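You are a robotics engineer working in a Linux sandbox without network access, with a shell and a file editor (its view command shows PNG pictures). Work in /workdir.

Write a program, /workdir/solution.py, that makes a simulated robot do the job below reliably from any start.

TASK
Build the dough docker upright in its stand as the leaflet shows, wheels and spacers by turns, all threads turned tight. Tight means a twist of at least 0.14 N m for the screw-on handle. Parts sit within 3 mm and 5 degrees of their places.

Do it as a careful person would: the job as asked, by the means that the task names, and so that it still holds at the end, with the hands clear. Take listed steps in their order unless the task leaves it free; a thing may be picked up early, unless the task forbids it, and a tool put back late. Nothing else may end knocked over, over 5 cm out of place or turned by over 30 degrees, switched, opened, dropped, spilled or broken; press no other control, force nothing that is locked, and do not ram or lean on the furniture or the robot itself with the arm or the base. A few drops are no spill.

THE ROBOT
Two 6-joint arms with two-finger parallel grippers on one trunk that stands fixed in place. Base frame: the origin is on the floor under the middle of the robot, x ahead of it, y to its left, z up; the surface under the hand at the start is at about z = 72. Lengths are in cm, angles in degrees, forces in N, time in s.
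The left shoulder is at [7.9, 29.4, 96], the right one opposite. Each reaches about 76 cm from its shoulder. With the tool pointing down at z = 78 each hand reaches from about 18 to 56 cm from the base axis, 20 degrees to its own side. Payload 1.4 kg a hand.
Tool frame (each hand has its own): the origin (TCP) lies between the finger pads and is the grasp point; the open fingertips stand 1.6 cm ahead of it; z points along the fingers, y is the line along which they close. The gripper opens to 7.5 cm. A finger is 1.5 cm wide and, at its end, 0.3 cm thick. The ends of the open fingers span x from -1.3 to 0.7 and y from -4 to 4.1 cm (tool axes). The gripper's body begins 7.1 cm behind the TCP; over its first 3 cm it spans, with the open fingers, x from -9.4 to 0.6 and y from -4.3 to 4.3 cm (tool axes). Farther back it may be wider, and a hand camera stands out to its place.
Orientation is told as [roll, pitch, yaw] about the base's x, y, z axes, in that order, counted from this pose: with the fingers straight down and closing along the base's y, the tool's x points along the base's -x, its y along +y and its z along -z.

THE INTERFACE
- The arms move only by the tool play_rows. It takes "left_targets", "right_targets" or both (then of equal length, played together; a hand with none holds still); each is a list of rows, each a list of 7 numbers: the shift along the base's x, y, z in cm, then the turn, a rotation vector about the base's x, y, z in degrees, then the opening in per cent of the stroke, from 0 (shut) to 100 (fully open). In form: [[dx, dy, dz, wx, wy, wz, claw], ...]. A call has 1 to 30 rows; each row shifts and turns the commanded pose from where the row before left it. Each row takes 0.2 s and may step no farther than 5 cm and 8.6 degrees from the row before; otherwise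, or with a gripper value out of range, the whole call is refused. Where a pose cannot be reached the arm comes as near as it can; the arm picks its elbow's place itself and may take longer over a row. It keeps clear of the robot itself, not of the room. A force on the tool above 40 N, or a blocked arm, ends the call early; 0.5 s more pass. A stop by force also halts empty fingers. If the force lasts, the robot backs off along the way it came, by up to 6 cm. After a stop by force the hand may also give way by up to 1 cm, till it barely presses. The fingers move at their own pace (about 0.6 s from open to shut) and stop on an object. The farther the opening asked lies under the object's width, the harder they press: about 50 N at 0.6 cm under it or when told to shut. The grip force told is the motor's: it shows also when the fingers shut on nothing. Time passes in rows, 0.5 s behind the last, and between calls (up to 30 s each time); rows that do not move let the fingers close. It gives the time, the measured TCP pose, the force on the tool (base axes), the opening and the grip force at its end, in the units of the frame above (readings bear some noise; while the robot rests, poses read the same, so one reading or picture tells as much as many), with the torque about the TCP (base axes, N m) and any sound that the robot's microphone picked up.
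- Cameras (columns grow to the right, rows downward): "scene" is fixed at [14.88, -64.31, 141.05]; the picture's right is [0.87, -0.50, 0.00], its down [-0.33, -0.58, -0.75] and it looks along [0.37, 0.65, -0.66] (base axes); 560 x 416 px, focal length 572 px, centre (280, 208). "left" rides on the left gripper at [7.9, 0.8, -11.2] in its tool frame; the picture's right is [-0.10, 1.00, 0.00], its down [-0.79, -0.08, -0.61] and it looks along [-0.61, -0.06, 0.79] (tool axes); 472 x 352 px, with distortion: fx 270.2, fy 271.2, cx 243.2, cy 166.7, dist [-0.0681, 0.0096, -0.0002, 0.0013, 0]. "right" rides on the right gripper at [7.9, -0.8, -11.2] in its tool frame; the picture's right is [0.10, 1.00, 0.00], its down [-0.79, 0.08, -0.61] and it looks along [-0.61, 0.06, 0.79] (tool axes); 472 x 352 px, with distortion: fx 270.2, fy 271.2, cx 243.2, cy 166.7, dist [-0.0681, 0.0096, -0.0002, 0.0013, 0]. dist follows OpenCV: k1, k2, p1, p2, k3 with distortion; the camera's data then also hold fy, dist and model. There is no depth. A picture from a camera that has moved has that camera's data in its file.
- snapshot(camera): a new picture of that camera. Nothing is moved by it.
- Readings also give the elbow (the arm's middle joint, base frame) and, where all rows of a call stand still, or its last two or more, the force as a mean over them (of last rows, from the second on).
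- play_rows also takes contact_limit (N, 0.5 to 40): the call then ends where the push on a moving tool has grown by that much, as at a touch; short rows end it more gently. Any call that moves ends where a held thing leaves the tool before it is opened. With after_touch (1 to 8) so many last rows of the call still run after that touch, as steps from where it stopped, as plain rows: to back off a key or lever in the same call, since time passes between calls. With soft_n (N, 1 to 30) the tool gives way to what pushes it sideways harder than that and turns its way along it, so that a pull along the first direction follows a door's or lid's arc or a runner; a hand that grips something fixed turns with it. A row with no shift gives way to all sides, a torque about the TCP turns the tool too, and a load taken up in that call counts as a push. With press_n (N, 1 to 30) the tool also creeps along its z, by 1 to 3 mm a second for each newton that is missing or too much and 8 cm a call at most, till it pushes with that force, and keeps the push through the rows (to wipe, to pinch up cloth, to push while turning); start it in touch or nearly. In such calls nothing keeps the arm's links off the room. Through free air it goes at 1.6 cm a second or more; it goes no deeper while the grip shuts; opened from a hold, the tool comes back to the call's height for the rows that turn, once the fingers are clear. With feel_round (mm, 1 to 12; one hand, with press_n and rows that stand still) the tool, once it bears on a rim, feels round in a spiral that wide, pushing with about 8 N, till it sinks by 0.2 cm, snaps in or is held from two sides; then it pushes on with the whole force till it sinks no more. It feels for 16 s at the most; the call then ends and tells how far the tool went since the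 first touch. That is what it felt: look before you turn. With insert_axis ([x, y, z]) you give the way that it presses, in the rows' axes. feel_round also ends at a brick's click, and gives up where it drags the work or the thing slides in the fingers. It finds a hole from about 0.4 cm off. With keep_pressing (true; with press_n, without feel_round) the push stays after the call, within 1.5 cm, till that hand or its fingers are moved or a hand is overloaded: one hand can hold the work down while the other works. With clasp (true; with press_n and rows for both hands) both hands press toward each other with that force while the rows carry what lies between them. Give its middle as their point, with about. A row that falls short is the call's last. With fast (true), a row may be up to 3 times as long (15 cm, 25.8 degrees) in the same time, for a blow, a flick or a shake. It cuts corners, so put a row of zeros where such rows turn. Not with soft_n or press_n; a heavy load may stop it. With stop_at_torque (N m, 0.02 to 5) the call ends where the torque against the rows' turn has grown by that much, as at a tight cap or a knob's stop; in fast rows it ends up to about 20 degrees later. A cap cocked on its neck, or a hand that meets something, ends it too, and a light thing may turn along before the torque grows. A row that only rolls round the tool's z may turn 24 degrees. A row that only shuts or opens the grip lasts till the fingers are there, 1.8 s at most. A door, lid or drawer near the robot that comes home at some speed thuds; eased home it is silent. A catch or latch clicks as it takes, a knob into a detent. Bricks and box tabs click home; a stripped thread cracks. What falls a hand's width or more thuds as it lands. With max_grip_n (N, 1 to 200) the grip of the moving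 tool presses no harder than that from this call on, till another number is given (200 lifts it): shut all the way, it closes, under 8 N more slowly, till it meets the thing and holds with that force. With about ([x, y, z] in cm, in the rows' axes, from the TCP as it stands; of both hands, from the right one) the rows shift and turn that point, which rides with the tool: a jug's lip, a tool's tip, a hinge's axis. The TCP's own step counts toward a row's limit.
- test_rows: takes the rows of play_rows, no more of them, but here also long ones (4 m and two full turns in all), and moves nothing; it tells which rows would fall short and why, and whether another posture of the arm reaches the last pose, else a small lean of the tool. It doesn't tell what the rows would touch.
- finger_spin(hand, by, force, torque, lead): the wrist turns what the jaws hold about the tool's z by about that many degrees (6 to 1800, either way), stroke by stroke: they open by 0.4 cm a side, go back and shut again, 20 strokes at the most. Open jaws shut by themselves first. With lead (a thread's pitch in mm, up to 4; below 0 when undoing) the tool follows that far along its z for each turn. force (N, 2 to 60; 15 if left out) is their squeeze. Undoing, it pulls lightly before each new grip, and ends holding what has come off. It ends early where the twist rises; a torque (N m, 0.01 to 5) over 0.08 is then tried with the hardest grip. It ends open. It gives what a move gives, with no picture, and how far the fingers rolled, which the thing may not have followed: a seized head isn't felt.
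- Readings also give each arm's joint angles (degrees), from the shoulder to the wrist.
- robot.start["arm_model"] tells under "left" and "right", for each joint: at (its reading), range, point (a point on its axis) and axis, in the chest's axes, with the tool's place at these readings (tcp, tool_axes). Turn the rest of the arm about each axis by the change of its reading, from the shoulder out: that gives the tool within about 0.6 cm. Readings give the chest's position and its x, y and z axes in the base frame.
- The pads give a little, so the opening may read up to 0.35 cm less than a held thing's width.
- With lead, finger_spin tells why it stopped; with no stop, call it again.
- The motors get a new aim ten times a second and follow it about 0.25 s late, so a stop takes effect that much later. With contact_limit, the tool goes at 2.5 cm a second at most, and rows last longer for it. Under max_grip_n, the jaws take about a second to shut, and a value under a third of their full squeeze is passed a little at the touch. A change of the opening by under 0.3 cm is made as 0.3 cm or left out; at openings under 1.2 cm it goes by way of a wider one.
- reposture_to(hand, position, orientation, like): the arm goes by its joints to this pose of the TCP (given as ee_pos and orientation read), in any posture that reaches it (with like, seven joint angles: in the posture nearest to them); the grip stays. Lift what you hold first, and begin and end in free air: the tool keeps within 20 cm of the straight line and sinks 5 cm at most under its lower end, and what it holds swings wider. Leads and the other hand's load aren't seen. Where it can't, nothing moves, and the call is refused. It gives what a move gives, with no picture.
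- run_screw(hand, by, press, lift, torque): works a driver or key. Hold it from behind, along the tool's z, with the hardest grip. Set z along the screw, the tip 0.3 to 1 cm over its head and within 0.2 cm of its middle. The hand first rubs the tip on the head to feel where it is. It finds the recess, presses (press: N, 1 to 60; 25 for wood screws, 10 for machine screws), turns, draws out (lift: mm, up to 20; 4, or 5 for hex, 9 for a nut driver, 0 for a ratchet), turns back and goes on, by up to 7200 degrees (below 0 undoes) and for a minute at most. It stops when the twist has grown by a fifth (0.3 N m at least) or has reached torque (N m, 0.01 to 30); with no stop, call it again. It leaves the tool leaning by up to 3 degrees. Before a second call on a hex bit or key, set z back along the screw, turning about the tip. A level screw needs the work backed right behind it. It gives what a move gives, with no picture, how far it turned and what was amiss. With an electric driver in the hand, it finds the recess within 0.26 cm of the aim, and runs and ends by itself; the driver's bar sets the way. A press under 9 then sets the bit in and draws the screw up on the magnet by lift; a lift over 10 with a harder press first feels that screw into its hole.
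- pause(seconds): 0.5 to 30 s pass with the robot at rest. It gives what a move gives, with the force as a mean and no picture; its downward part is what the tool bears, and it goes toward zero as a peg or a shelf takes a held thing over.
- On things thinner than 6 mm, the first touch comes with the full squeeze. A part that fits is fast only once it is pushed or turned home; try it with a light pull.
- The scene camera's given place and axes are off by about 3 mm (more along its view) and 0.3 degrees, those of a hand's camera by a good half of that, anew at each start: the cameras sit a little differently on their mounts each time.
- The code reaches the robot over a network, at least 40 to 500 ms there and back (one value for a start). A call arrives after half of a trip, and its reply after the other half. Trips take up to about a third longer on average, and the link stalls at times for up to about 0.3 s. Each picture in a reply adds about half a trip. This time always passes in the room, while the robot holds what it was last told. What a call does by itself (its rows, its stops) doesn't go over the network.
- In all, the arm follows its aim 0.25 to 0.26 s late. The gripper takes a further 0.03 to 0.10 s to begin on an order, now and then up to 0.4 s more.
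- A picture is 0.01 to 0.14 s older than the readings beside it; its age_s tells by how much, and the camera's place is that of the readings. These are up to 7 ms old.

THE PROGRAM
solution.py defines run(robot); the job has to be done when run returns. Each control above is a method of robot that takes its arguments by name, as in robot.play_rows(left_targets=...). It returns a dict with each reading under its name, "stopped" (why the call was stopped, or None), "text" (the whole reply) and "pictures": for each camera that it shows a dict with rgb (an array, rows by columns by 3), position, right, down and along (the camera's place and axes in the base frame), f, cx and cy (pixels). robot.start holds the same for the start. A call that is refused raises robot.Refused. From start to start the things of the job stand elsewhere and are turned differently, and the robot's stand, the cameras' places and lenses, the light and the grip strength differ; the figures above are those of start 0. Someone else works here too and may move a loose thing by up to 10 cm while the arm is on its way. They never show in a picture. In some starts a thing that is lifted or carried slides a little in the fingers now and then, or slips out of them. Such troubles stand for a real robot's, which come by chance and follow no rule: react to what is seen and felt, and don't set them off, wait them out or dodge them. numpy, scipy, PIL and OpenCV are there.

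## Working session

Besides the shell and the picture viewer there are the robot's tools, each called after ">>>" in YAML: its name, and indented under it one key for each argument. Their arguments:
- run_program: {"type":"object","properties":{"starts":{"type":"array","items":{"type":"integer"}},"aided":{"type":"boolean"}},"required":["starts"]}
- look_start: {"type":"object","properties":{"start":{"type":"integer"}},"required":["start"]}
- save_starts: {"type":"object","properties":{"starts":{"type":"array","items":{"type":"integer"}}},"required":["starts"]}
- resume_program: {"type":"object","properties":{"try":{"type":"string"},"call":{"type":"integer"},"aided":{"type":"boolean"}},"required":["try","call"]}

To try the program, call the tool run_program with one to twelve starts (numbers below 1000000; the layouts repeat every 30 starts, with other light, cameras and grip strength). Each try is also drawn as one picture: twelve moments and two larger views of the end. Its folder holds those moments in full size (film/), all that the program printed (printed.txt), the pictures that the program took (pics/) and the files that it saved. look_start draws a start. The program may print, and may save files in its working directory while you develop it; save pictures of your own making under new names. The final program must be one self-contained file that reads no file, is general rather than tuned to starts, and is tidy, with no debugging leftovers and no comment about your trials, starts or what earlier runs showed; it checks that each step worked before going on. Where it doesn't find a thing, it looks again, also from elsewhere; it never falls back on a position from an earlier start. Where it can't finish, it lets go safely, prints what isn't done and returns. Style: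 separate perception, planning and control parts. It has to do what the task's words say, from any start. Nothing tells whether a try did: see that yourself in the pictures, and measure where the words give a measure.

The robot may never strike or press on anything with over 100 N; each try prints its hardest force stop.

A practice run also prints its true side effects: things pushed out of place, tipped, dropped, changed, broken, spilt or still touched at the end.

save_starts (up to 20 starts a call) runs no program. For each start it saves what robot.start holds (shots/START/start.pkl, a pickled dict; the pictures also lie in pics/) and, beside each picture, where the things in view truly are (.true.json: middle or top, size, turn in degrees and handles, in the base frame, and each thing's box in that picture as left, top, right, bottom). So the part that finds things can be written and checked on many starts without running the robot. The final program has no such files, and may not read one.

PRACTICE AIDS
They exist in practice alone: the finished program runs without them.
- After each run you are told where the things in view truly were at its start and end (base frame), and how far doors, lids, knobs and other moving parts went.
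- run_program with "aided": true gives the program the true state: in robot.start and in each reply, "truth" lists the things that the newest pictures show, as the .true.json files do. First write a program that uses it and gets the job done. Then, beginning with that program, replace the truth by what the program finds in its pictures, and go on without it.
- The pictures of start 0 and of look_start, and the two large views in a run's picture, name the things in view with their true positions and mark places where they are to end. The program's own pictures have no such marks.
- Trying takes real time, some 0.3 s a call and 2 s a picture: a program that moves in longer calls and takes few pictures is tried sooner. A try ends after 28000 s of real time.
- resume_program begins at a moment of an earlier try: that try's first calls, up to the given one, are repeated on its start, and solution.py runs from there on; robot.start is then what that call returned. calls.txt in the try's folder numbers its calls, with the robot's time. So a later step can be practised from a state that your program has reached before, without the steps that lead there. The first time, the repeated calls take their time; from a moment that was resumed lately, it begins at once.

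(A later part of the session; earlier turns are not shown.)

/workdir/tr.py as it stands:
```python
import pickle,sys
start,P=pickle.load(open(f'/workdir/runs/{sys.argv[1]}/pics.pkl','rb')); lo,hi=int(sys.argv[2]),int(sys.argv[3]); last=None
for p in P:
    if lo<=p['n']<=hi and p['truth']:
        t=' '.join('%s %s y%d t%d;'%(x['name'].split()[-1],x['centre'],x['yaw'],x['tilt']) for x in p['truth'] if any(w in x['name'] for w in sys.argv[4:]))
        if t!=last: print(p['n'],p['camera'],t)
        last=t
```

```bash
cd /workdir && awk '$1>=660 && $1<=690' runs/027_start96/log.txt | grep -v "see \|grip" | cut -c1-130; echo ...; awk '$1>=700 && $1<=775' runs/027_start96/log.txt | grep -v "see \|grip\|trim" | cut -c1-130;  python3 tr.py 027_start96 630 900 handle spindle | cut -c1-150; awk '$1>=845' runs/027_start96/log.txt | cut -c1-150 | tail -32
```

```text
 660 1087.8   go visit right [ 23.32 -49.86 101.08] miss [0.32 0.14 0.08] F [-0.5  1.  -1.6] Tz 0.04 w 7.52
 661 1092.2   go swing_to left [31.26 -8.9  97.17] miss [-0.66  0.79 -0.1 ] F [-2.5 -4.2  1.7] Tz 0.05 w 2.32
 663 1097.5   go swing_to left [30.65 -9.82 95.95] miss [-0.38  0.46 -1.37] F [-0.1  3.9  1.3] Tz -0.05 w 5.52
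 665 1104.5   go swing_to left [31.49 -8.68 95.81] miss [-0.43  1.01 -1.43] F [-2.2 -2.4  1. ] Tz 0.08 w 2.32
 667 1109.8   go swing_to left [30.74 -9.9  95.88] miss [-0.29  0.37 -1.41] F [-0.3  4.1  1.9] Tz -0.05 w 5.52
 669 1116.4   go swing_to left [31.44 -8.76 95.76] miss [-0.49  0.93 -1.44] F [-2.3 -1.7  0.8] Tz 0.01 w 2.32
 671 1121.7   go swing_to left [ 30.82 -10.02  96.11] miss [-0.2   0.25 -1.14] F [-0.1  5.   0.5] Tz -0.05 w 5.52
 673 1128.6   go swing_to left [31.39 -8.89 95.93] miss [-0.53  0.8  -1.25] F [-0.6 -5.2  2.6] Tz 0.02 w 2.32
 675 1134.0   go swing_to left [30.9  -9.97 96.17] miss [-0.13  0.3  -1.05] F [-0.8  1.7  1.6] Tz -0.07 w 5.52
 677 1141.1   go swing_to left [31.32 -8.91 96.02] miss [-0.6   0.78 -1.13] F [-4.2 -1.2  3.2] Tz 0.09 w 2.32
 679 1146.4   go swing_to left [30.84 -9.98 96.2 ] miss [-0.19  0.29 -0.99] F [0.1 5.1 1. ] Tz -0.05 w 5.52
 681 1153.1   go swing_to left [31.25 -8.92 96.11] miss [-0.67  0.78 -1.  ] F [-2.9 -4.8  0.6] Tz 0.07 w 2.32
 683 1158.5   go swing_to left [ 30.98 -10.16  96.38] miss [-0.04  0.11 -0.78] F [-0.2  4.   0.1] Tz -0.04 w 5.52
 685 1165.2   go swing_to left [31.11 -9.04 96.22] miss [-0.81  0.65 -0.86] F [-1.6 -3.9  1. ] Tz 0.04 w 2.32
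 687 1170.5   go swing_to left [ 30.91 -10.05  96.41] miss [-0.11  0.22 -0.71] F [-1.1  2.6  1.1] Tz -0.04 w 5.52
 689 1177.5   go swing_to left [31.06 -8.96 96.42] miss [-0.86  0.73 -0.63] F [-0.6 -4.2  2.3] Tz -0.01 w 2.32
...
 700 1200.8  OFF screw_handle [-0.08  0.07 -0.69] tilt 0.1 yaw -11.7 [0.05 0.03 0.03]
 701 1209.4   go visit right [ 23.4  -49.89 101.43] miss [0.4  0.11 0.43] F [-1.6  2.6 -2.1] Tz 0.01 w 7.52
 701 1209.4 UNDO
 702 1213.1   go swing_to left [ 31.38 -10.7   96.48] miss [ 0.36 -0.42 -0.61] F [-1.6  5.4 -2. ] Tz -0.07 w 2.32
 704 1218.7   go swing_to left [32.25 -9.34 96.81] miss [ 0.33  0.35 -0.26] F [-2.8  1.1  1.5] Tz 0.04 w 5.52
 706 1224.3   go swing_to left [ 31.08 -10.53  96.91] miss [ 0.06 -0.26 -0.21] F [-3.2  6.9  0.9] Tz -0.03 w 2.32
 708 1229.8   go swing_to left [32.04 -9.65 97.19] miss [0.12 0.04 0.09] F [-2.6  2.1  1.3] Tz 0.05 w 5.52
 710 1235.3   go swing_to left [ 31.18 -10.68  97.04] miss [ 0.16 -0.4  -0.12] F [-1.9  5.6 -0.4] Tz -0.04 w 2.32
 712 1240.8   go swing_to left [31.97 -9.73 97.48] miss [ 0.05 -0.04  0.35] F [-3.2  1.1  0.4] Tz 0.02 w 5.52
 714 1247.1   go swing_to left [ 31.3  -10.58  97.33] miss [ 0.28 -0.31  0.14] F [-0.8  5.8  1.7] Tz -0.11 w 2.32
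 716 1252.3   go swing_to left [31.95 -9.74 97.97] miss [ 0.03 -0.05  0.8 ] F [-3.6  2.3  0.5] Tz 0.06 w 5.52
 718 1258.4   go swing_to left [ 31.35 -10.52  97.78] miss [ 0.33 -0.24  0.56] F [0.3 5.9 0.6] Tz -0.04 w 2.32
 720 1263.7   go swing_to left [32.04 -9.85 97.91] miss [ 0.12 -0.16  0.71] F [-3.5  1.8  1.1] Tz 0.05 w 5.52
 722 1269.2   go swing_to left [ 31.31 -10.43  97.77] miss [ 0.29 -0.16  0.51] F [ 0.7  1.8 -0.9] Tz -0.07 w 2.32
 724 1274.8   go swing_to left [32.12 -9.72 98.21] miss [ 0.2  -0.03  0.99] F [-3.9  2.5 -0.3] Tz 0.04 w 5.52
 726 1280.3   go swing_to left [ 31.37 -10.32  98.18] miss [ 0.35 -0.04  0.9 ] F [ 1.   4.1 -0.2] Tz -0.05 w 2.32
 728 1285.6   go swing_to left [32.01 -9.84 98.36] miss [ 0.09 -0.15  1.1 ] F [-3.8  2.5 -0.3] Tz 0.03 w 5.52
 730 1291.6   go swing_to left [ 31.43 -10.33  98.2 ] miss [ 0.4  -0.06  0.89] F [1.  3.4 0.2] Tz -0.02 w 2.32
 732 1297.0   go swing_to left [32.1  -9.8  98.08] miss [ 0.17 -0.11  0.8 ] F [-3.7  1.1  1. ] Tz 0.03 w 5.52
 734 1302.5   go swing_to left [ 31.07 -10.5   97.94] miss [ 0.05 -0.23  0.59] F [-1.4  5.4  1.2] Tz -0.02 w 2.32
 736 1307.8   go swing_to left [32.18 -9.97 98.2 ] miss [ 0.26 -0.28  0.88] F [-3.6  1.3  0.2] Tz 0.04 w 5.52
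 738 1313.6   go swing_to left [ 31.06 -10.58  98.05] miss [ 0.03 -0.31  0.71] F [-0.2  4.   1.1] Tz -0.05 w 2.32
 739 1315.7   go straight left [ 29.92 -10.15 100.84] miss [-0.02 -0.31  0.72] F [ 1.1 -0.8 -3.7] Tz -0.06 w 2.32
 739 1315.7 SAY the handle does not run down its thread.
 739 1315.7 PRESENT
 740 1316.9   go visit left [ 29.92 -10.01 100.25] miss [-0.02 -0.15  0.13] F [-0.3  2.  -1.1] Tz -0.06 w 2.32
 742 1323.4   go visit right [ 28.55 -23.56  98.62] miss [ 0.   -0.01 -0.14] F [ 1.7 -1.4  0.2] Tz -0.02 w 7.52
 743 1323.4 ENGAGE
 744 1325.8   go straight left [ 30.81 -10.39  99.48] miss [ 0.01 -0.18  0.52] F [-1.5  5.3  0.8] Tz 0.08 w 2.32
 749 1329.2  OFF keep_in_sight [-0.07 -0.    0.36] tilt 0.9 yaw 7.5 [0.05 0.02 0.03]
 751 1329.2  OFF keep_in_sight [-0.08  0.    0.34] tilt 0.9 yaw 6.8 [0.04 0.02 0.02]
 752 1334.2   go lower left [ 30.77 -10.33  97.95] miss [ 0.02 -0.01  0.22] F [-0.1  2.4  1.7] Tz -0.04 w 2.32
 754 1334.2  OFF engage [-0.02  0.   -0.34] tilt 0.2 yaw 32.8 [0.05 0.03 0.02]
 755 1341.7   go visit right [ 23.2  -49.9  101.25] miss [0.2  0.1  0.25] F [ 0.2 -0.8  0.4] Tz 0.03 w 7.52
 756 1346.9   go swing_to left [31.52 -9.56 97.91] miss [-0.    0.08 -0.17] F [-2.9  3.1  0.3] Tz 0.1 w 2.32
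 758 1352.2   go swing_to left [ 30.69 -10.56  98.64] miss [-0.02 -0.26  0.53] F [-1.1  3.6  0.5] Tz -0.03 w 5.52
 760 1359.8   go swing_to left [31.36 -9.82 98.44] miss [-0.16 -0.18  0.4 ] F [-5.7  2.9  3. ] Tz 0.04 w 2.32
 762 1365.3   go swing_to left [ 30.76 -10.33  98.39] miss [ 0.05 -0.03  0.31] F [-0.6  4.2  0.7] Tz -0.03 w 5.52
 764 1372.8   go swing_to left [31.49 -9.72 98.11] miss [-0.02 -0.08  0.1 ] F [-3.2  0.8  2.3] Tz 0.07 w 2.32
 766 1378.2   go swing_to left [ 30.78 -10.43  98.24] miss [ 0.07 -0.12  0.2 ] F [-1.1  3.3 -1.6] Tz -0.01 w 5.52
 768 1385.4   go swing_to left [31.33 -9.75 98.12] miss [-0.19 -0.11  0.14] F [-4.4  0.3 -0.7] Tz 0.05 w 2.32
 770 1390.7   go swing_to left [ 30.64 -10.38  98.11] miss [-0.07 -0.08  0.09] F [-0.8  5.2  0.6] Tz -0.05 w 5.52
 772 1398.7   go swing_to left [31.52 -9.57 97.96] miss [0.01 0.07 0.01] F [-3.2  0.8 -1.3] Tz 0.05 w 2.32
 774 1404.0   go swing_to left [ 30.69 -10.27  98.01] miss [-0.02  0.03  0.03] F [-0.3  5.3  0.6] Tz -0.04 w 5.52
630 left spindle [32.4, -11.3, 84.1] y28 t0; handle [37.5, 8.0, 79.0] y-56 t90;
632 left spindle [32.4, -11.3, 84.1] y28 t0; handle [32.1, -11.0, 101.9] y167 t3;
640 right spindle [32.4, -11.3, 84.1] y28 t0; handle [32.5, -11.4, 100.5] y165 t4;
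646 right spindle [32.4, -11.3, 84.1] y28 t0; handle [32.5, -11.3, 99.0] y165 t3;
649 right spindle [32.4, -11.3, 84.1] y28 t0; handle [32.4, -11.4, 98.9] y165 t3;
655 right spindle [32.4, -11.3, 84.1] y28 t0; handle [32.5, -11.2, 99.0] y165 t2;
658 right spindle [32.5, -11.2, 84.1] y28 t1; handle [32.6, -11.2, 98.2] y166 t1;
698 right spindle [32.2, -11.1, 84.2] y28 t2; handle [31.8, -10.7, 98.1] y85 t2;
741 left spindle [32.4, -11.2, 84.1] y28 t0; handle [31.5, -11.0, 100.4] y-103 t1;
748 right spindle [32.4, -11.2, 84.1] y28 t0; handle [32.4, -11.2, 99.0] y-101 t1;
753 right spindle [32.4, -11.3, 84.1] y28 t0; handle [32.4, -11.3, 98.2] y-101 t0;
860 right spindle [38.3, -9.7, 84.1] y-41 t1; handle [38.4, -9.8, 97.5] y-170 t1;
 846 1614.5   go swing_to left [ 30.74 -10.3   97.35] miss [ 0.03  0.   -0.07] F [-1.2  4.2  0.4] Tz -0.06 w 5.52
 847 1616.6   grip left True 2.32
 848 1622.2   go swing_to left [31.64 -9.6  97.32] miss [ 0.13  0.04 -0.04] F [-3.6  1.8  1.1] Tz 0.26 w 2.32
 850 1627.6   go swing_to left [ 30.64 -10.26  97.32] miss [-0.06  0.05 -0.07] F [0.  3.7 1.5] Tz -0.04 w 5.52
 851 1629.2   grip left True 2.32
 852 1630.7 TEXT stopped in row 3 (left hand): the torque grew by the amount asked; the commanded pose is now the measured one
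 853 1632.4   go swing_to left [30.66 -9.88 97.39] miss [-0.84 -0.24  0.07] F [-0.6  2.1 -0.3] Tz 0.02 w 2.32
 853 1632.4 RESISTS
 854 1640.6   go resists left [30.87 -9.29 97.51] miss [0.16 0.43 0.12] F [-3.9 -5.1 -1.8] Tz 1.07 w 2.36
 855 1646.3 TEXT stopped in row 13 (left hand): the torque grew by the amount asked; the commanded pose is now the measured one
 856 1648.1   go swing_to left [36.92 -8.42 97.22] miss [ 5.42  1.22 -0.1 ] F [-0.7  0.3  0.5] Tz 0.26 w 2.36
 856 1648.1 RESISTS
 857 1649.8 TEXT stopped in row 4 (left hand): the torque grew by the amount asked; the commanded pose is now the measured one
 858 1651.6   go resists left [37.23 -8.26 97.22] miss [ 0.15  0.13 -0.  ] F [-1.7  1.3  0.2] Tz 0.46 w 2.36
 858 1651.6 TIGHTEN True 24
 859 1657.9   go visit right [ 28.36 -20.87  97.41] miss [ 0.29  0.2  -0.04] F [ 1.9 -1.4  1. ] Tz -0.03 w 7.52
 860 1657.9    see right spindle NO 0.75/0.74 len 152 share 0.42 surp 42 [-0.69 -3.34  0.36 -3.78  1.49 -3.41]
 860 1657.9    see right handle ok 0.74/0.75 len 184 share 0.84 surp 12 [-0.58 -1.41  0.49 -1.89  2.54 -2.85]
 861 1660.8   go visit right [ 24.24 -22.4  101.71] miss [ 0.17 -0.06  0.42] F [-0.1 -1.4 -3.9] Tz 0.09 w 7.52
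 862 1660.8    see right spindle ok 0.52/0.52 len 139 share 0.47 surp 4 [-0.31 -0.84  0.17 -1.29  0.3   7.78]
 862 1660.8    see right handle ok 0.82 len 157 share 0.77 surp 2 [-0.07  0.15 -0.21  0.06 -0.46 -0.07]
 864 1660.8    see right handle ok 0.84 len 155 share 0.77 surp 1 [ 0.07  0.09 -0.03  0.45 -0.21  0.01]
 864 1660.8    see right spindle ok 0.54/0.56 len 149 share 0.49 surp 6 [ 0.29 -0.58 -0.17 -0.53 -0.65  2.27]
 864 1660.8    see left handle ok 0.78/0.80 len 199 share 0.41 surp 1 [ 0.17  0.    0.07 -0.62 -2.46 -1.87]
 864 1660.8    see left spindle ok 0.67/0.70 len 95 share 0.12 surp 1 [-0.1  -0.13  0.02  0.1  -0.55 -1.38]
 864 1660.8  OFF screw_handle [-0.03  0.08 -1.22] tilt 0.9 yaw 2.7 [0.09 0.03 0.03]
 866 1667.1   go straight left [36.28 -1.24 97.57] miss [0.52 0.02 0.55] F [ 3.7 -2.5 -0.4] Tz 0.01 w 7.52
 868 1676.6   go visit left [ 30.03  33.02 101.28] miss [0.03 0.02 0.28] F [ 1.2 -0.5 -1.9] Tz -0.01 w 7.52
 869 1679.9   go visit right [ 30.23 -33.09 101.24] miss [ 0.23 -0.09  0.24] F [-0.4  0.3 -1.9] Tz 0.05 w 7.52
 869 1679.9 SAY END t 1679.9 cpu 136
```

```bash
cd /workdir && ls && wc -l src/*.py && cat src/i_control.py
```

```text
__pycache__
a.txt
an2.py
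an4.py
b.txt
build.py
cal1.py
cal2.pkl
cal2.py
cal3.py
cams3.pkl
dbg.py
dev.py
devkit.py
dims.py
e1.py
e2.py
e3.py
e4.py
e5.py
ed.py
f1.txt
f2.txt
fake.py
fc.py
fc2.py
ft.py
ft2.py
g1.pkl
g1.py
g2.py
g3.py
grip1.py
gt.py
kin.py
last.sh
lf.py
lib.py
mk.sh
mont.py
old_a_geometry.py
old_b_edges.py
old_c_shapes.py
ov.py
p1.py
p2.py
p3.py
p4.py
p5.py
p6.py
p7.py
p8.py
p9.py
pcommon.py
pics
rp.py
runs
shots
slides.py
sm.py
solution.py
src
src_v1
src_v2
src_v3
src_v4
st.py
start0
sv.py
t1.py
t10.py
t11.py
t12.py
t2.py
t3.py
t4.py
t5.py
t6.py
t7.py
t8.py
t9.py
tools.py
tr.py
v
x1.py
x2.py
   210 src/a_geometry.py
    90 src/b_kinematics.py
   254 src/d_edges.py
   147 src/e_models.py
   132 src/f_belief.py
   133 src/g_eyes.py
   192 src/g_finder.py
   286 src/h_planning.py
   159 src/i_control.py
    56 src/j_mover.py
    85 src/k_scout.py
   122 src/l_hands.py
   269 src/m_fitting.py
   163 src/n_job.py
  2298 total


# ======================================================================================
# Control, part 1: moving the arms to true poses, in spite of their friction.
# ======================================================================================

OUT_OF_REACH = 'out of reach'


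class Setback(Exception):
    """A step did not work out. It may be tried again."""


class Misheld(Setback):
    """A thing has to be taken anew."""


class Dropped(Setback):
    """A thing has left the fingers."""


def tool_reading(reading, hand):
    axes = Rotation.from_euler('xyz', reading[hand + '_orientation'], degrees=True).as_matrix() @ FINGERS_DOWN
    return pose(reading[hand + '_ee_pos'], axes)


class Rig:
    """The robot's calls. It keeps the commanded poses and tells the belief of each reading."""

    BAND = np.array([0.3, 0.95, 0.48, 0.42, 0.47, 0.34])

    def __init__(self, robot):
        self.robot, self.reading = robot, dict(robot.start)
        self.kinematics = {hand: Kinematics(robot.start['arm_model'][hand], robot.start['chest position']) for hand in HANDS}
        self.aim = {hand: tool_reading(robot.start, hand) for hand in HANDS}
        self.belief = Belief(self.kinematics, {hand: self.kinematics[hand].solve(self.aim[hand]) for hand in HANDS})
        self.openings = {hand: robot.start[hand + '_width'] for hand in HANDS}
        self.claw = {hand: 100.0 for hand in HANDS}
        self.sag = {hand: np.zeros(6) for hand in HANDS}
        self.bands = {hand: self.BAND.copy() for hand in HANDS}
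        self.mounts, self.grips, self.stopped = {}, {}, ''

    def take_in(self, reply, moved=None, travel=0.0):
        self.reading = reply
        for hand in HANDS:
            self.openings[hand] = reply[hand + '_width']
            self.note_pose(hand, tool_reading(reply, hand), travel if hand == moved else 0.0)

    def note_pose(self, hand, tool, travel=0.0):
        joints = self.kinematics[hand].solve(tool)
        if np.isnan(joints).any():
            joints = np.array(self.reading[hand + '_joint angles'])[JOINTS]
        self.belief.moved(hand, joints, travel)

    def picture(self, camera):
        picture = Picture(self.robot.snapshot(camera=camera)['pictures'][camera])
        if camera in HANDS:
            self.note_pose(camera, picture.pose @ inverse(self.mounts[camera]))
        return picture

    def check_grips(self):
        for hand, width in self.grips.items():
            if self.openings[hand] < width / 2:
                del self.grips[hand]
                raise Dropped(f'a part slipped out of the {hand} hand')

    def play(self, hand, aims, pace=4.5, travel=0.0, **options):
        """Command these tool poses, as the motors read them. Tells whether all were played."""
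        stations = [self.aim[hand]]
        for aim in aims:
            start, step = stations[-1], step_between(stations[-1], aim)
            count = max(1, int(np.ceil(max(np.linalg.norm(step[:3]) / pace, np.linalg.norm(step[3:]) / 8.3))))
            stations += [pose(start[:3, 3] + step[:3] * k / count, rotation(step[3:] * k / count) @ start[:3, :3])
                         for k in range(1, count + 1)]
        for first in range(0, len(stations) - 1, 30):
            part = stations[first:first + 31]
            rows = [[*map(float, step_between(a, b)), self.claw[hand]] for a, b in zip(part, part[1:])]
            reply = self.robot.play_rows(**{hand + '_targets': rows}, **options)
            self.take_in(reply, hand, travel)
            self.aim[hand] = part[-1]
            self.stopped = reply['stopped'] or (OUT_OF_REACH if 'as far as the arm can' in reply['text'] else '')
            if self.stopped:
                self.aim[hand] = tool_reading(reply, hand)
                if hand in self.grips:
                    self.take_in(self.robot.play_rows(**{hand + '_targets': [[0.0] * 7] * 4}))
            self.check_grips()
            if self.stopped:
                return False
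        return True

    def lag(self, hand):
        return np.nan_to_num(self.kinematics[hand].solve(self.aim[hand]) - self.belief.joints[hand])

    def band(self, hand, joints):
        """By how much each joint trails its command as it slides. The shoulder's grows with its load."""
        out = self.kinematics[hand].forward(joints)[:2, 3] - self.kinematics[hand].points[0][:2]
        return self.bands[hand] * [1, np.linalg.norm(out) / 50, 1, 1, 1, 1]

    def follow(self, hand, postures, free=True, **options):
        """Go through true postures. Each joint's command leads by what its friction takes."""
        goals = np.reshape(postures, (-1, 6)) - self.belief.joint_error(hand)
        if not len(goals) or np.isnan(goals).any():
            self.stopped = OUT_OF_REACH
            return False
        sag, lead, run, commands = self.sag[hand], self.lag(hand), np.zeros(6), []
        steps = np.diff([self.belief.joints[hand], *goals], axis=0)
        for goal, step in zip(goals, steps):
            run = np.where(run * step >= 0, run + step, step)
            side, band = np.sign(run), self.band(hand, goal)
            starting = sag + side * np.maximum(side * (lead - sag), 0.85 * band)
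            lead = np.where(np.abs(run) > 0.5, sag + side * band, np.where(np.abs(run) > 0.05, starting, lead))
            commands.append(goal + lead)
        done = self.play(hand, self.kinematics[hand].forward(np.array(commands)), travel=np.abs(steps).sum(0), **options)
        if done and free:
            miss = np.clip(goals[-1] - self.belief.joints[hand], -1, 1) * (np.abs(run) > 0.5)
            self.sag[hand] = sag + 0.4 * miss
            self.bands[hand] = np.clip(self.bands[hand] + 0.1 * miss * side, 0.15, 1.5)
        return done

    def point_slopes(self, hand, point):
        """How a point in base axes that rides on the tool moves for one degree of each joint."""
        return (adjoint(shift(*-point)) @ self.kinematics[hand].screws(self.belief.true_joints(hand)))[:3]

    def trim(self, hand, point, target, tolerance, height=0.15, tries=4):
        """Bring a point of the tool to a target with three joints, the finest that can move it every way."""
        for attempt in range(tries + 1):
            here = carry(self.belief.place(hand), point)
            miss = target - here
            if np.linalg.norm(miss[:2]) < tolerance and abs(miss[2]) < height or attempt == tries:
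                return attempt < tries
            slopes, step = self.point_slopes(hand, here), np.zeros(6)
            joints = max(([1, 3, 4], [1, 2, 4], [0, 1, 4], [0, 1, 2]), key=lambda three: min(np.linalg.norm(slopes[:, three], -2), 0.13))
            step[joints] = np.clip(np.linalg.solve(slopes[:, joints], miss), -6, 6)
            reach = np.abs(step) * np.linalg.norm(slopes, axis=0)
            step[reach < 0.6 * np.where(np.arange(6) == 1, height, tolerance)] = 0
            if not self.follow(hand, self.belief.true_joints(hand) + step):
                return False

    def lower(self, hand, point, depth, **options):
        """Lower a point of the tool by the shoulder alone, while friction holds the other joints."""
        step = np.zeros(6)
        step[1] = -depth / self.point_slopes(hand, carry(self.belief.place(hand), point))[2, 1]
        return self.follow(hand, between(self.belief.true_joints(hand), self.belief.true_joints(hand) + step, 0.4), free=False, **options)

    def preset_fingers(self, hand, opening):
        """Have the fingers go to this opening with the hand's next move."""
        self.grips.pop(hand, None)
        self.claw[hand] = float(np.clip(100 * opening / STROKE, 0, 100))

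    def set_fingers(self, hand, opening):
        self.preset_fingers(hand, opening)
        self.play(hand, [self.aim[hand]])

    def grip(self, hand, width):
        """Shut the fingers. Tells whether they hold something of this width; from then on the grip is watched."""
        self.set_fingers(hand, 0)
        if abs(self.openings[hand] + 0.08 - width) < 0.25 + 0.08 * width:
            self.grips[hand] = width
        return hand in self.grips
```

```bash
cd /workdir && cat src/m_fitting.py
```

```text
# ======================================================================================
# The job, part 3: fitting a held part, watched from the side by the other hand's camera.
# ======================================================================================

class Fitting:
    """One part, in one hand, on its way to its seat."""

    HOVER, CAUGHT = 0.35, 0.27

    def __init__(self, scout, hand, name):
        self.scout, self.mover, self.eyes = scout, scout.mover, scout.finder.eyes
        self.rig, self.planner, self.belief = scout.rig, scout.planner, scout.belief
        self.hand, self.name, self.model = hand, name, self.belief.models[name]
        self.seat, self.axes = SEATS[self.model], None

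    def foot(self):
        """The end of the part that goes in first, in tool axes."""
        return self.belief.values[self.name] @ self.seat.foot

    def offset(self):
        """Where that end is, seen from the seat's entry."""
        return (inverse(self.planner.entry(self.seat)) @ self.belief.place(self.hand) @ self.foot())[:3, 3]

    def tool_at(self, rise):
        """The tool's pose that has the part in line with its seat, so far over the entry."""
        entry, foot = self.planner.entry(self.seat), self.foot()
        angle = heading(entry[:3, :3].T @ self.axes @ foot[:3, 0])
        return entry @ shift(z=rise) @ turn(z=self.seat.key * round(angle / self.seat.key)) @ inverse(foot)

    def present(self):
        """Carry the part over its seat, make sure of where that is, and post the other camera."""
        for _ in range(3):
            tools, costs = self.planner.deliveries(self.hand, inverse(self.belief.values[self.name])[None], self.seat)
            for k in np.argsort(costs[0])[:min(4, np.isfinite(costs).sum())]:
                self.axes = tools[0, k, :3, :3]
                if self.mover.go(self.hand, self.tool_at(3.0 + self.model.slide)):
                    break
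            else:
                raise Misheld(f'the {self.model.kind} cannot be brought to its seat as it is held')
            self.belief.shake(self.name, [0.05, 0.02, 0.05, 0.3, 1, 0.3])
            aimed = self.planner.entry(self.seat)[:3, 3]
            picture = self.eyes.snap(self.hand)
            self.eyes.sight(picture, self.name)
            if not self.eyes.sight(picture, self.seat.base).seen:
                self.find_seat()
            if np.linalg.norm(self.planner.entry(self.seat)[:3, 3] - aimed) < 2:
                if self.post_watcher():
                    return
                self.find_seat()
        raise Setback(f'the {self.model.kind} and its seat cannot be seen together')

    def find_seat(self):
        self.scout.look_at(other(self.hand), self.belief.spot('stand', [0, 0, 5]), 34, 40)

    def sweep(self):
        """Poses that the holding tool will pass through."""
        return [self.tool_at(0), self.tool_at(-self.seat.depth)]

    def post_watcher(self):
        """Set the other hand's camera so that it looks across the holding fingers. Tells whether it sees both parts."""
        watcher, seat, tool = other(self.hand), self.seat, self.belief.place(self.hand)
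        self.rig.preset_fingers(watcher, STROKE)
        avoid = [block for joints in self.rig.kinematics[self.hand].solve(self.sweep()) if np.isfinite(joints).all()
                 for block in self.planner.arm_blocks(self.hand, joints)]
        for across, distance in ((95, 1.0), (70, 1.2), (120, 1.4)):
            toward = heading(tool[:3, 2] - tool[:3, 0]) + side_of(self.hand) * across
            views = self.planner.viewpoints(watcher, self.planner.entry(seat)[:3, 3], seat.distance * distance, seat.dip, toward, avoid)
            if self.mover.visit(watcher, views):
                picture = self.eyes.snap(watcher)
                base, part = (self.eyes.sight(picture, name) for name in (seat.base, self.name))
                if base.gone or base.seen and part.seen:
                    return base.seen
        return False

    def watch(self, both=True):
        """Look from the side, and from behind. Tells whether the part was seen."""
        if both:
            return self.name in self.eyes.look_twice((other(self.hand), self.hand), self.name, self.seat.base)
        return self.name in self.eyes.look(other(self.hand), self.name, self.seat.base)

    def keep_in_sight(self, both=True):
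        if not self.watch(both) and not self.watch():
            self.give_up('is lost from sight')

    def touched(self):
        """Allow for what the two parts may have done to each other."""
        self.belief.shake(self.name, [0.03, 0.03, 0.03, 0.3, 1, 0.3])
        if self.seat.base == 'spindle':
            self.belief.loosen('spindle', [0, 0, 0, 0.3, 0.3, 0.3])

    def is_caught(self):
        return self.offset()[2] < -self.CAUGHT and np.linalg.norm(self.offset()[:2]) < 0.6

    def align(self):
        """Hover over the entry, so that lowering by the shoulder leads into it."""
        self.mover.straight(self.hand, self.tool_at(self.HOVER + 0.15))
        for attempt in range(7):
            entry = self.planner.entry(self.seat)[:3, 3]
            sinking = self.rig.point_slopes(self.hand, entry)[:, 1]
            foot = carry(self.belief.place(self.hand), self.foot()[:3, 3])
            target = entry + sinking / sinking[2] * np.clip(foot[2] - entry[2], self.HOVER - 0.1, self.HOVER + 0.1)
            if attempt > 1 and np.linalg.norm((foot - target)[:2]) < 0.09:
                return
            self.rig.trim(self.hand, self.foot()[:3, 3], target, 0.07)
            self.keep_in_sight()

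    def engage(self):
        """Get the part a little way into or onto its seat."""
        for _ in range(4):
            self.align()
            self.rig.lower(self.hand, self.foot()[:3, 3], self.offset()[2] + 0.75)
            self.touched()
            self.watch()
            if self.is_caught():
                return
            self.mover.straight(self.hand, self.tool_at(1.0))
            self.touched()
            self.watch()
        self.give_up('does not go onto its seat')

    def push(self, depth):
        """Go on to this depth. Where the part hangs, it is eased back and centred."""
        for _ in range(3):
            self.mover.straight(self.hand, self.tool_at(-depth), free=False, pace=0.6)
            self.touched()
            self.watch(both=False)
            if self.offset()[2] < 0.7 - depth:
                return True
            self.mover.straight(self.hand, self.tool_at(self.offset()[2] + 0.3), free=False)
        return False

    def give_up(self, reason):
        self.mover.straight(self.hand, self.tool_at(3.0 + self.model.slide), free=False, pace=1.0)
        raise Setback(f'the {self.model.kind} {reason}')


class Socketing(Fitting):
    """The spindle's square foot has next to no play in the stand, and no chamfer.

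    It is leant so that one corner dips into the socket, slid until that corner meets the socket's, and stood upright as it sinks.
    """

    LEAN, CAUGHT = 14.0, 0.45
    CORNERS = lift(rectangle(2, 2), 0)

    def leaning(self, corner, gap, depth, lean=LEAN, twist=0.0):
        """The tool's pose that has the foot's corner so far from the socket's two walls, and so deep."""
        entry = self.planner.entry(self.seat)
        low = pose(corner * (SOCKET / 2 - gap) - depth * UP, rotation(unit(np.cross(UP, corner)) * lean))
        return entry @ low @ turn(z=twist) @ shift(*(-corner * GRIP / 2)) @ inverse(entry) @ self.tool_at(0)

    def awkwardness(self, corner):
        joints = self.rig.kinematics[self.hand].solve([self.leaning(corner, 0.7, depth) for depth in (-1, 1)])
        strain = self.planner.strain(self.hand, joints).max()
        if np.isinf(strain):
            return strain
        return strain + FAR - self.planner.body_room(self.hand, joints, self.planner.obstacles(self.hand)).min()

    def steer(self, corner, gap, depth, tries):
        """Bring the low corner there. Gives by how much it is then seen to be off."""
        point = carry(inverse(self.tool_at(0)) @ self.planner.entry(self.seat), corner * GRIP / 2)
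        self.rig.trim(self.hand, point, carry(self.leaning(corner, gap, depth), point), 0.2, 0.06, tries)
        if gap < 0:
            self.touched()
        self.keep_in_sight(both=False)
        return np.linalg.norm(carry(self.belief.place(self.hand), point) - carry(self.leaning(corner, gap, depth), point))

    def enter(self, corner, twist):
        for depth in (-2.0, -0.5):
            self.mover.straight(self.hand, self.leaning(corner, 0.7, depth, twist=twist))
            self.keep_in_sight(both=depth < -1)
        if self.steer(corner, 0.65, -0.05, 3) > 0.6 or self.steer(corner, 0.6, 0.15, 2) > 0.6:
            return
        self.steer(corner, -0.15, 0.32, 1)
        self.steer(corner, -0.4, 0.45, 1)
        stages = zip((0.7, 0.9, 1.1, 1.2, 1.3, 1.4), self.LEAN * np.array([1, 0.85, 0.65, 0.45, 0.25, 0]))
        tools = [self.leaning(corner, -0.3, depth, lean, twist) for depth, lean in stages]
        self.rig.follow(self.hand, self.rig.kinematics[self.hand].solve(tools), free=False, pace=0.4)
        self.touched()
        self.watch(both=False)

    def corners(self):
        """The corners by which the foot may well be leant, the best first."""
        costs = [self.awkwardness(corner) for corner in self.CORNERS]
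        return [self.CORNERS[k] for k in np.argsort(costs) if costs[k] < min(min(costs) + 1, FAR + 3)]

    def sweep(self):
        return super().sweep() + [self.leaning(corner, 0.0, 1.0) for corner in self.corners()[:1]]

    def engage(self):
        """Later tries go by another corner, leave more to the eyes how the foot is turned, and turn it a little either way."""
        for corner, twist in zip(itertools.cycle(self.corners()), (0, 0, 3.5, -3.5, 7, -7)):
            self.enter(corner, twist)
            if self.is_caught():
                return
            self.mover.straight(self.hand, self.tool_at(2.0))
            self.touched()
            self.belief.loosen(self.name, [0, 0, 0, 0, 0, 2.5])
        self.give_up('does not go into the stand')


class Screwing:
    """Turns the engaged handle in quarter turns about the spindle, with a new grip for each."""

    PITCH = 0.125
    RISING, TIGHT = 0.25, 0.35

    def __init__(self, fitting):
        self.rig, self.belief, self.eyes, self.hand = fitting.rig, fitting.belief, fitting.eyes, fitting.hand
        self.axis, self.first = self.belief.place('spindle'), self.belief.place(self.hand)
        self.hold = inverse(self.first) @ self.axis @ self.on_axis()
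        self.feed, self.strokes = 0.0, 0

    def on_axis(self):
        """The handle's pose in the spindle's axes, brought in line with the thread."""
        mouth = self.belief.relative('handle', 'spindle')[0] @ MOUTH
        return shift(z=mouth[2, 3]) @ turn(z=heading(mouth[:3, 0])) @ inverse(MOUTH)

    def reckon(self):
        """Enter the handle anew: held about as at first, and on a spindle that may have been pushed about with its stand."""
        self.belief.put('handle', self.hold, [0.4, 0.1, 0.1, 3, 2, 2], self.hand)
        self.eyes.unsettle('stand')
        self.eyes.unsettle('spindle')
        self.belief.assume('handle', 'spindle', self.on_axis(), [99, 0.05, 0.05, 99, 0.7, 0.7])

    def angle(self):
        return rotation_vector(inverse(self.axis) @ self.belief.place(self.hand) @ inverse(self.first) @ self.axis)[2]

    def swing_to(self, end, press=0.0, **options):
        start = self.angle()
        angles = np.linspace(start, end, 2 + int(abs(end - start) / 6.2))[1:]
        tools = [self.axis @ shift(z=-self.feed - press) @ turn(z=angle) @ inverse(self.axis) @ self.first for angle in angles]
        return self.rig.follow(self.hand, self.rig.kinematics[self.hand].solve(tools), **options)

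    def regrip(self, angle):
        self.rig.set_fingers(self.hand, 5.5)
        self.swing_to(angle)
        if not self.rig.grip(self.hand, HANDLE.width):
            raise Dropped('the handle is no longer on the spindle')

    def resists(self):
        """Turn on slowly, and tell whether the twist grows to well over what counts as tight."""
        tool = self.belief.place(self.hand)
        axis = tool @ inverse(self.first) @ self.axis
        tools = [axis @ turn(z=-angle) @ inverse(axis) @ tool for angle in np.arange(1, 25) / 2]
        self.rig.follow(self.hand, self.rig.kinematics[self.hand].solve(tools), free=False, stop_at_torque=self.TIGHT)
        return 'torque' in self.rig.stopped

    def tighten(self, strokes):
        """Tells whether the handle came tight within so many strokes."""
        for _ in range(strokes):
            for _ in range(3):
                if self.swing_to(-QUARTER, 0.05, free=False, stop_at_torque=self.RISING):
                    break
                if self.resists():
                    return True
            self.strokes += 1
            self.feed = min(self.feed + self.PITCH / 4, TIP - SHOULDER - 0.45)
            self.regrip(0.0)
        return False

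    def undo(self):
        self.swing_to(0.0, free=False)
        for _ in range(self.strokes + 1):
            self.regrip(-QUARTER)
            self.feed = max(self.feed - self.PITCH / 4, 0.0)
            self.swing_to(0.0, free=False)
```

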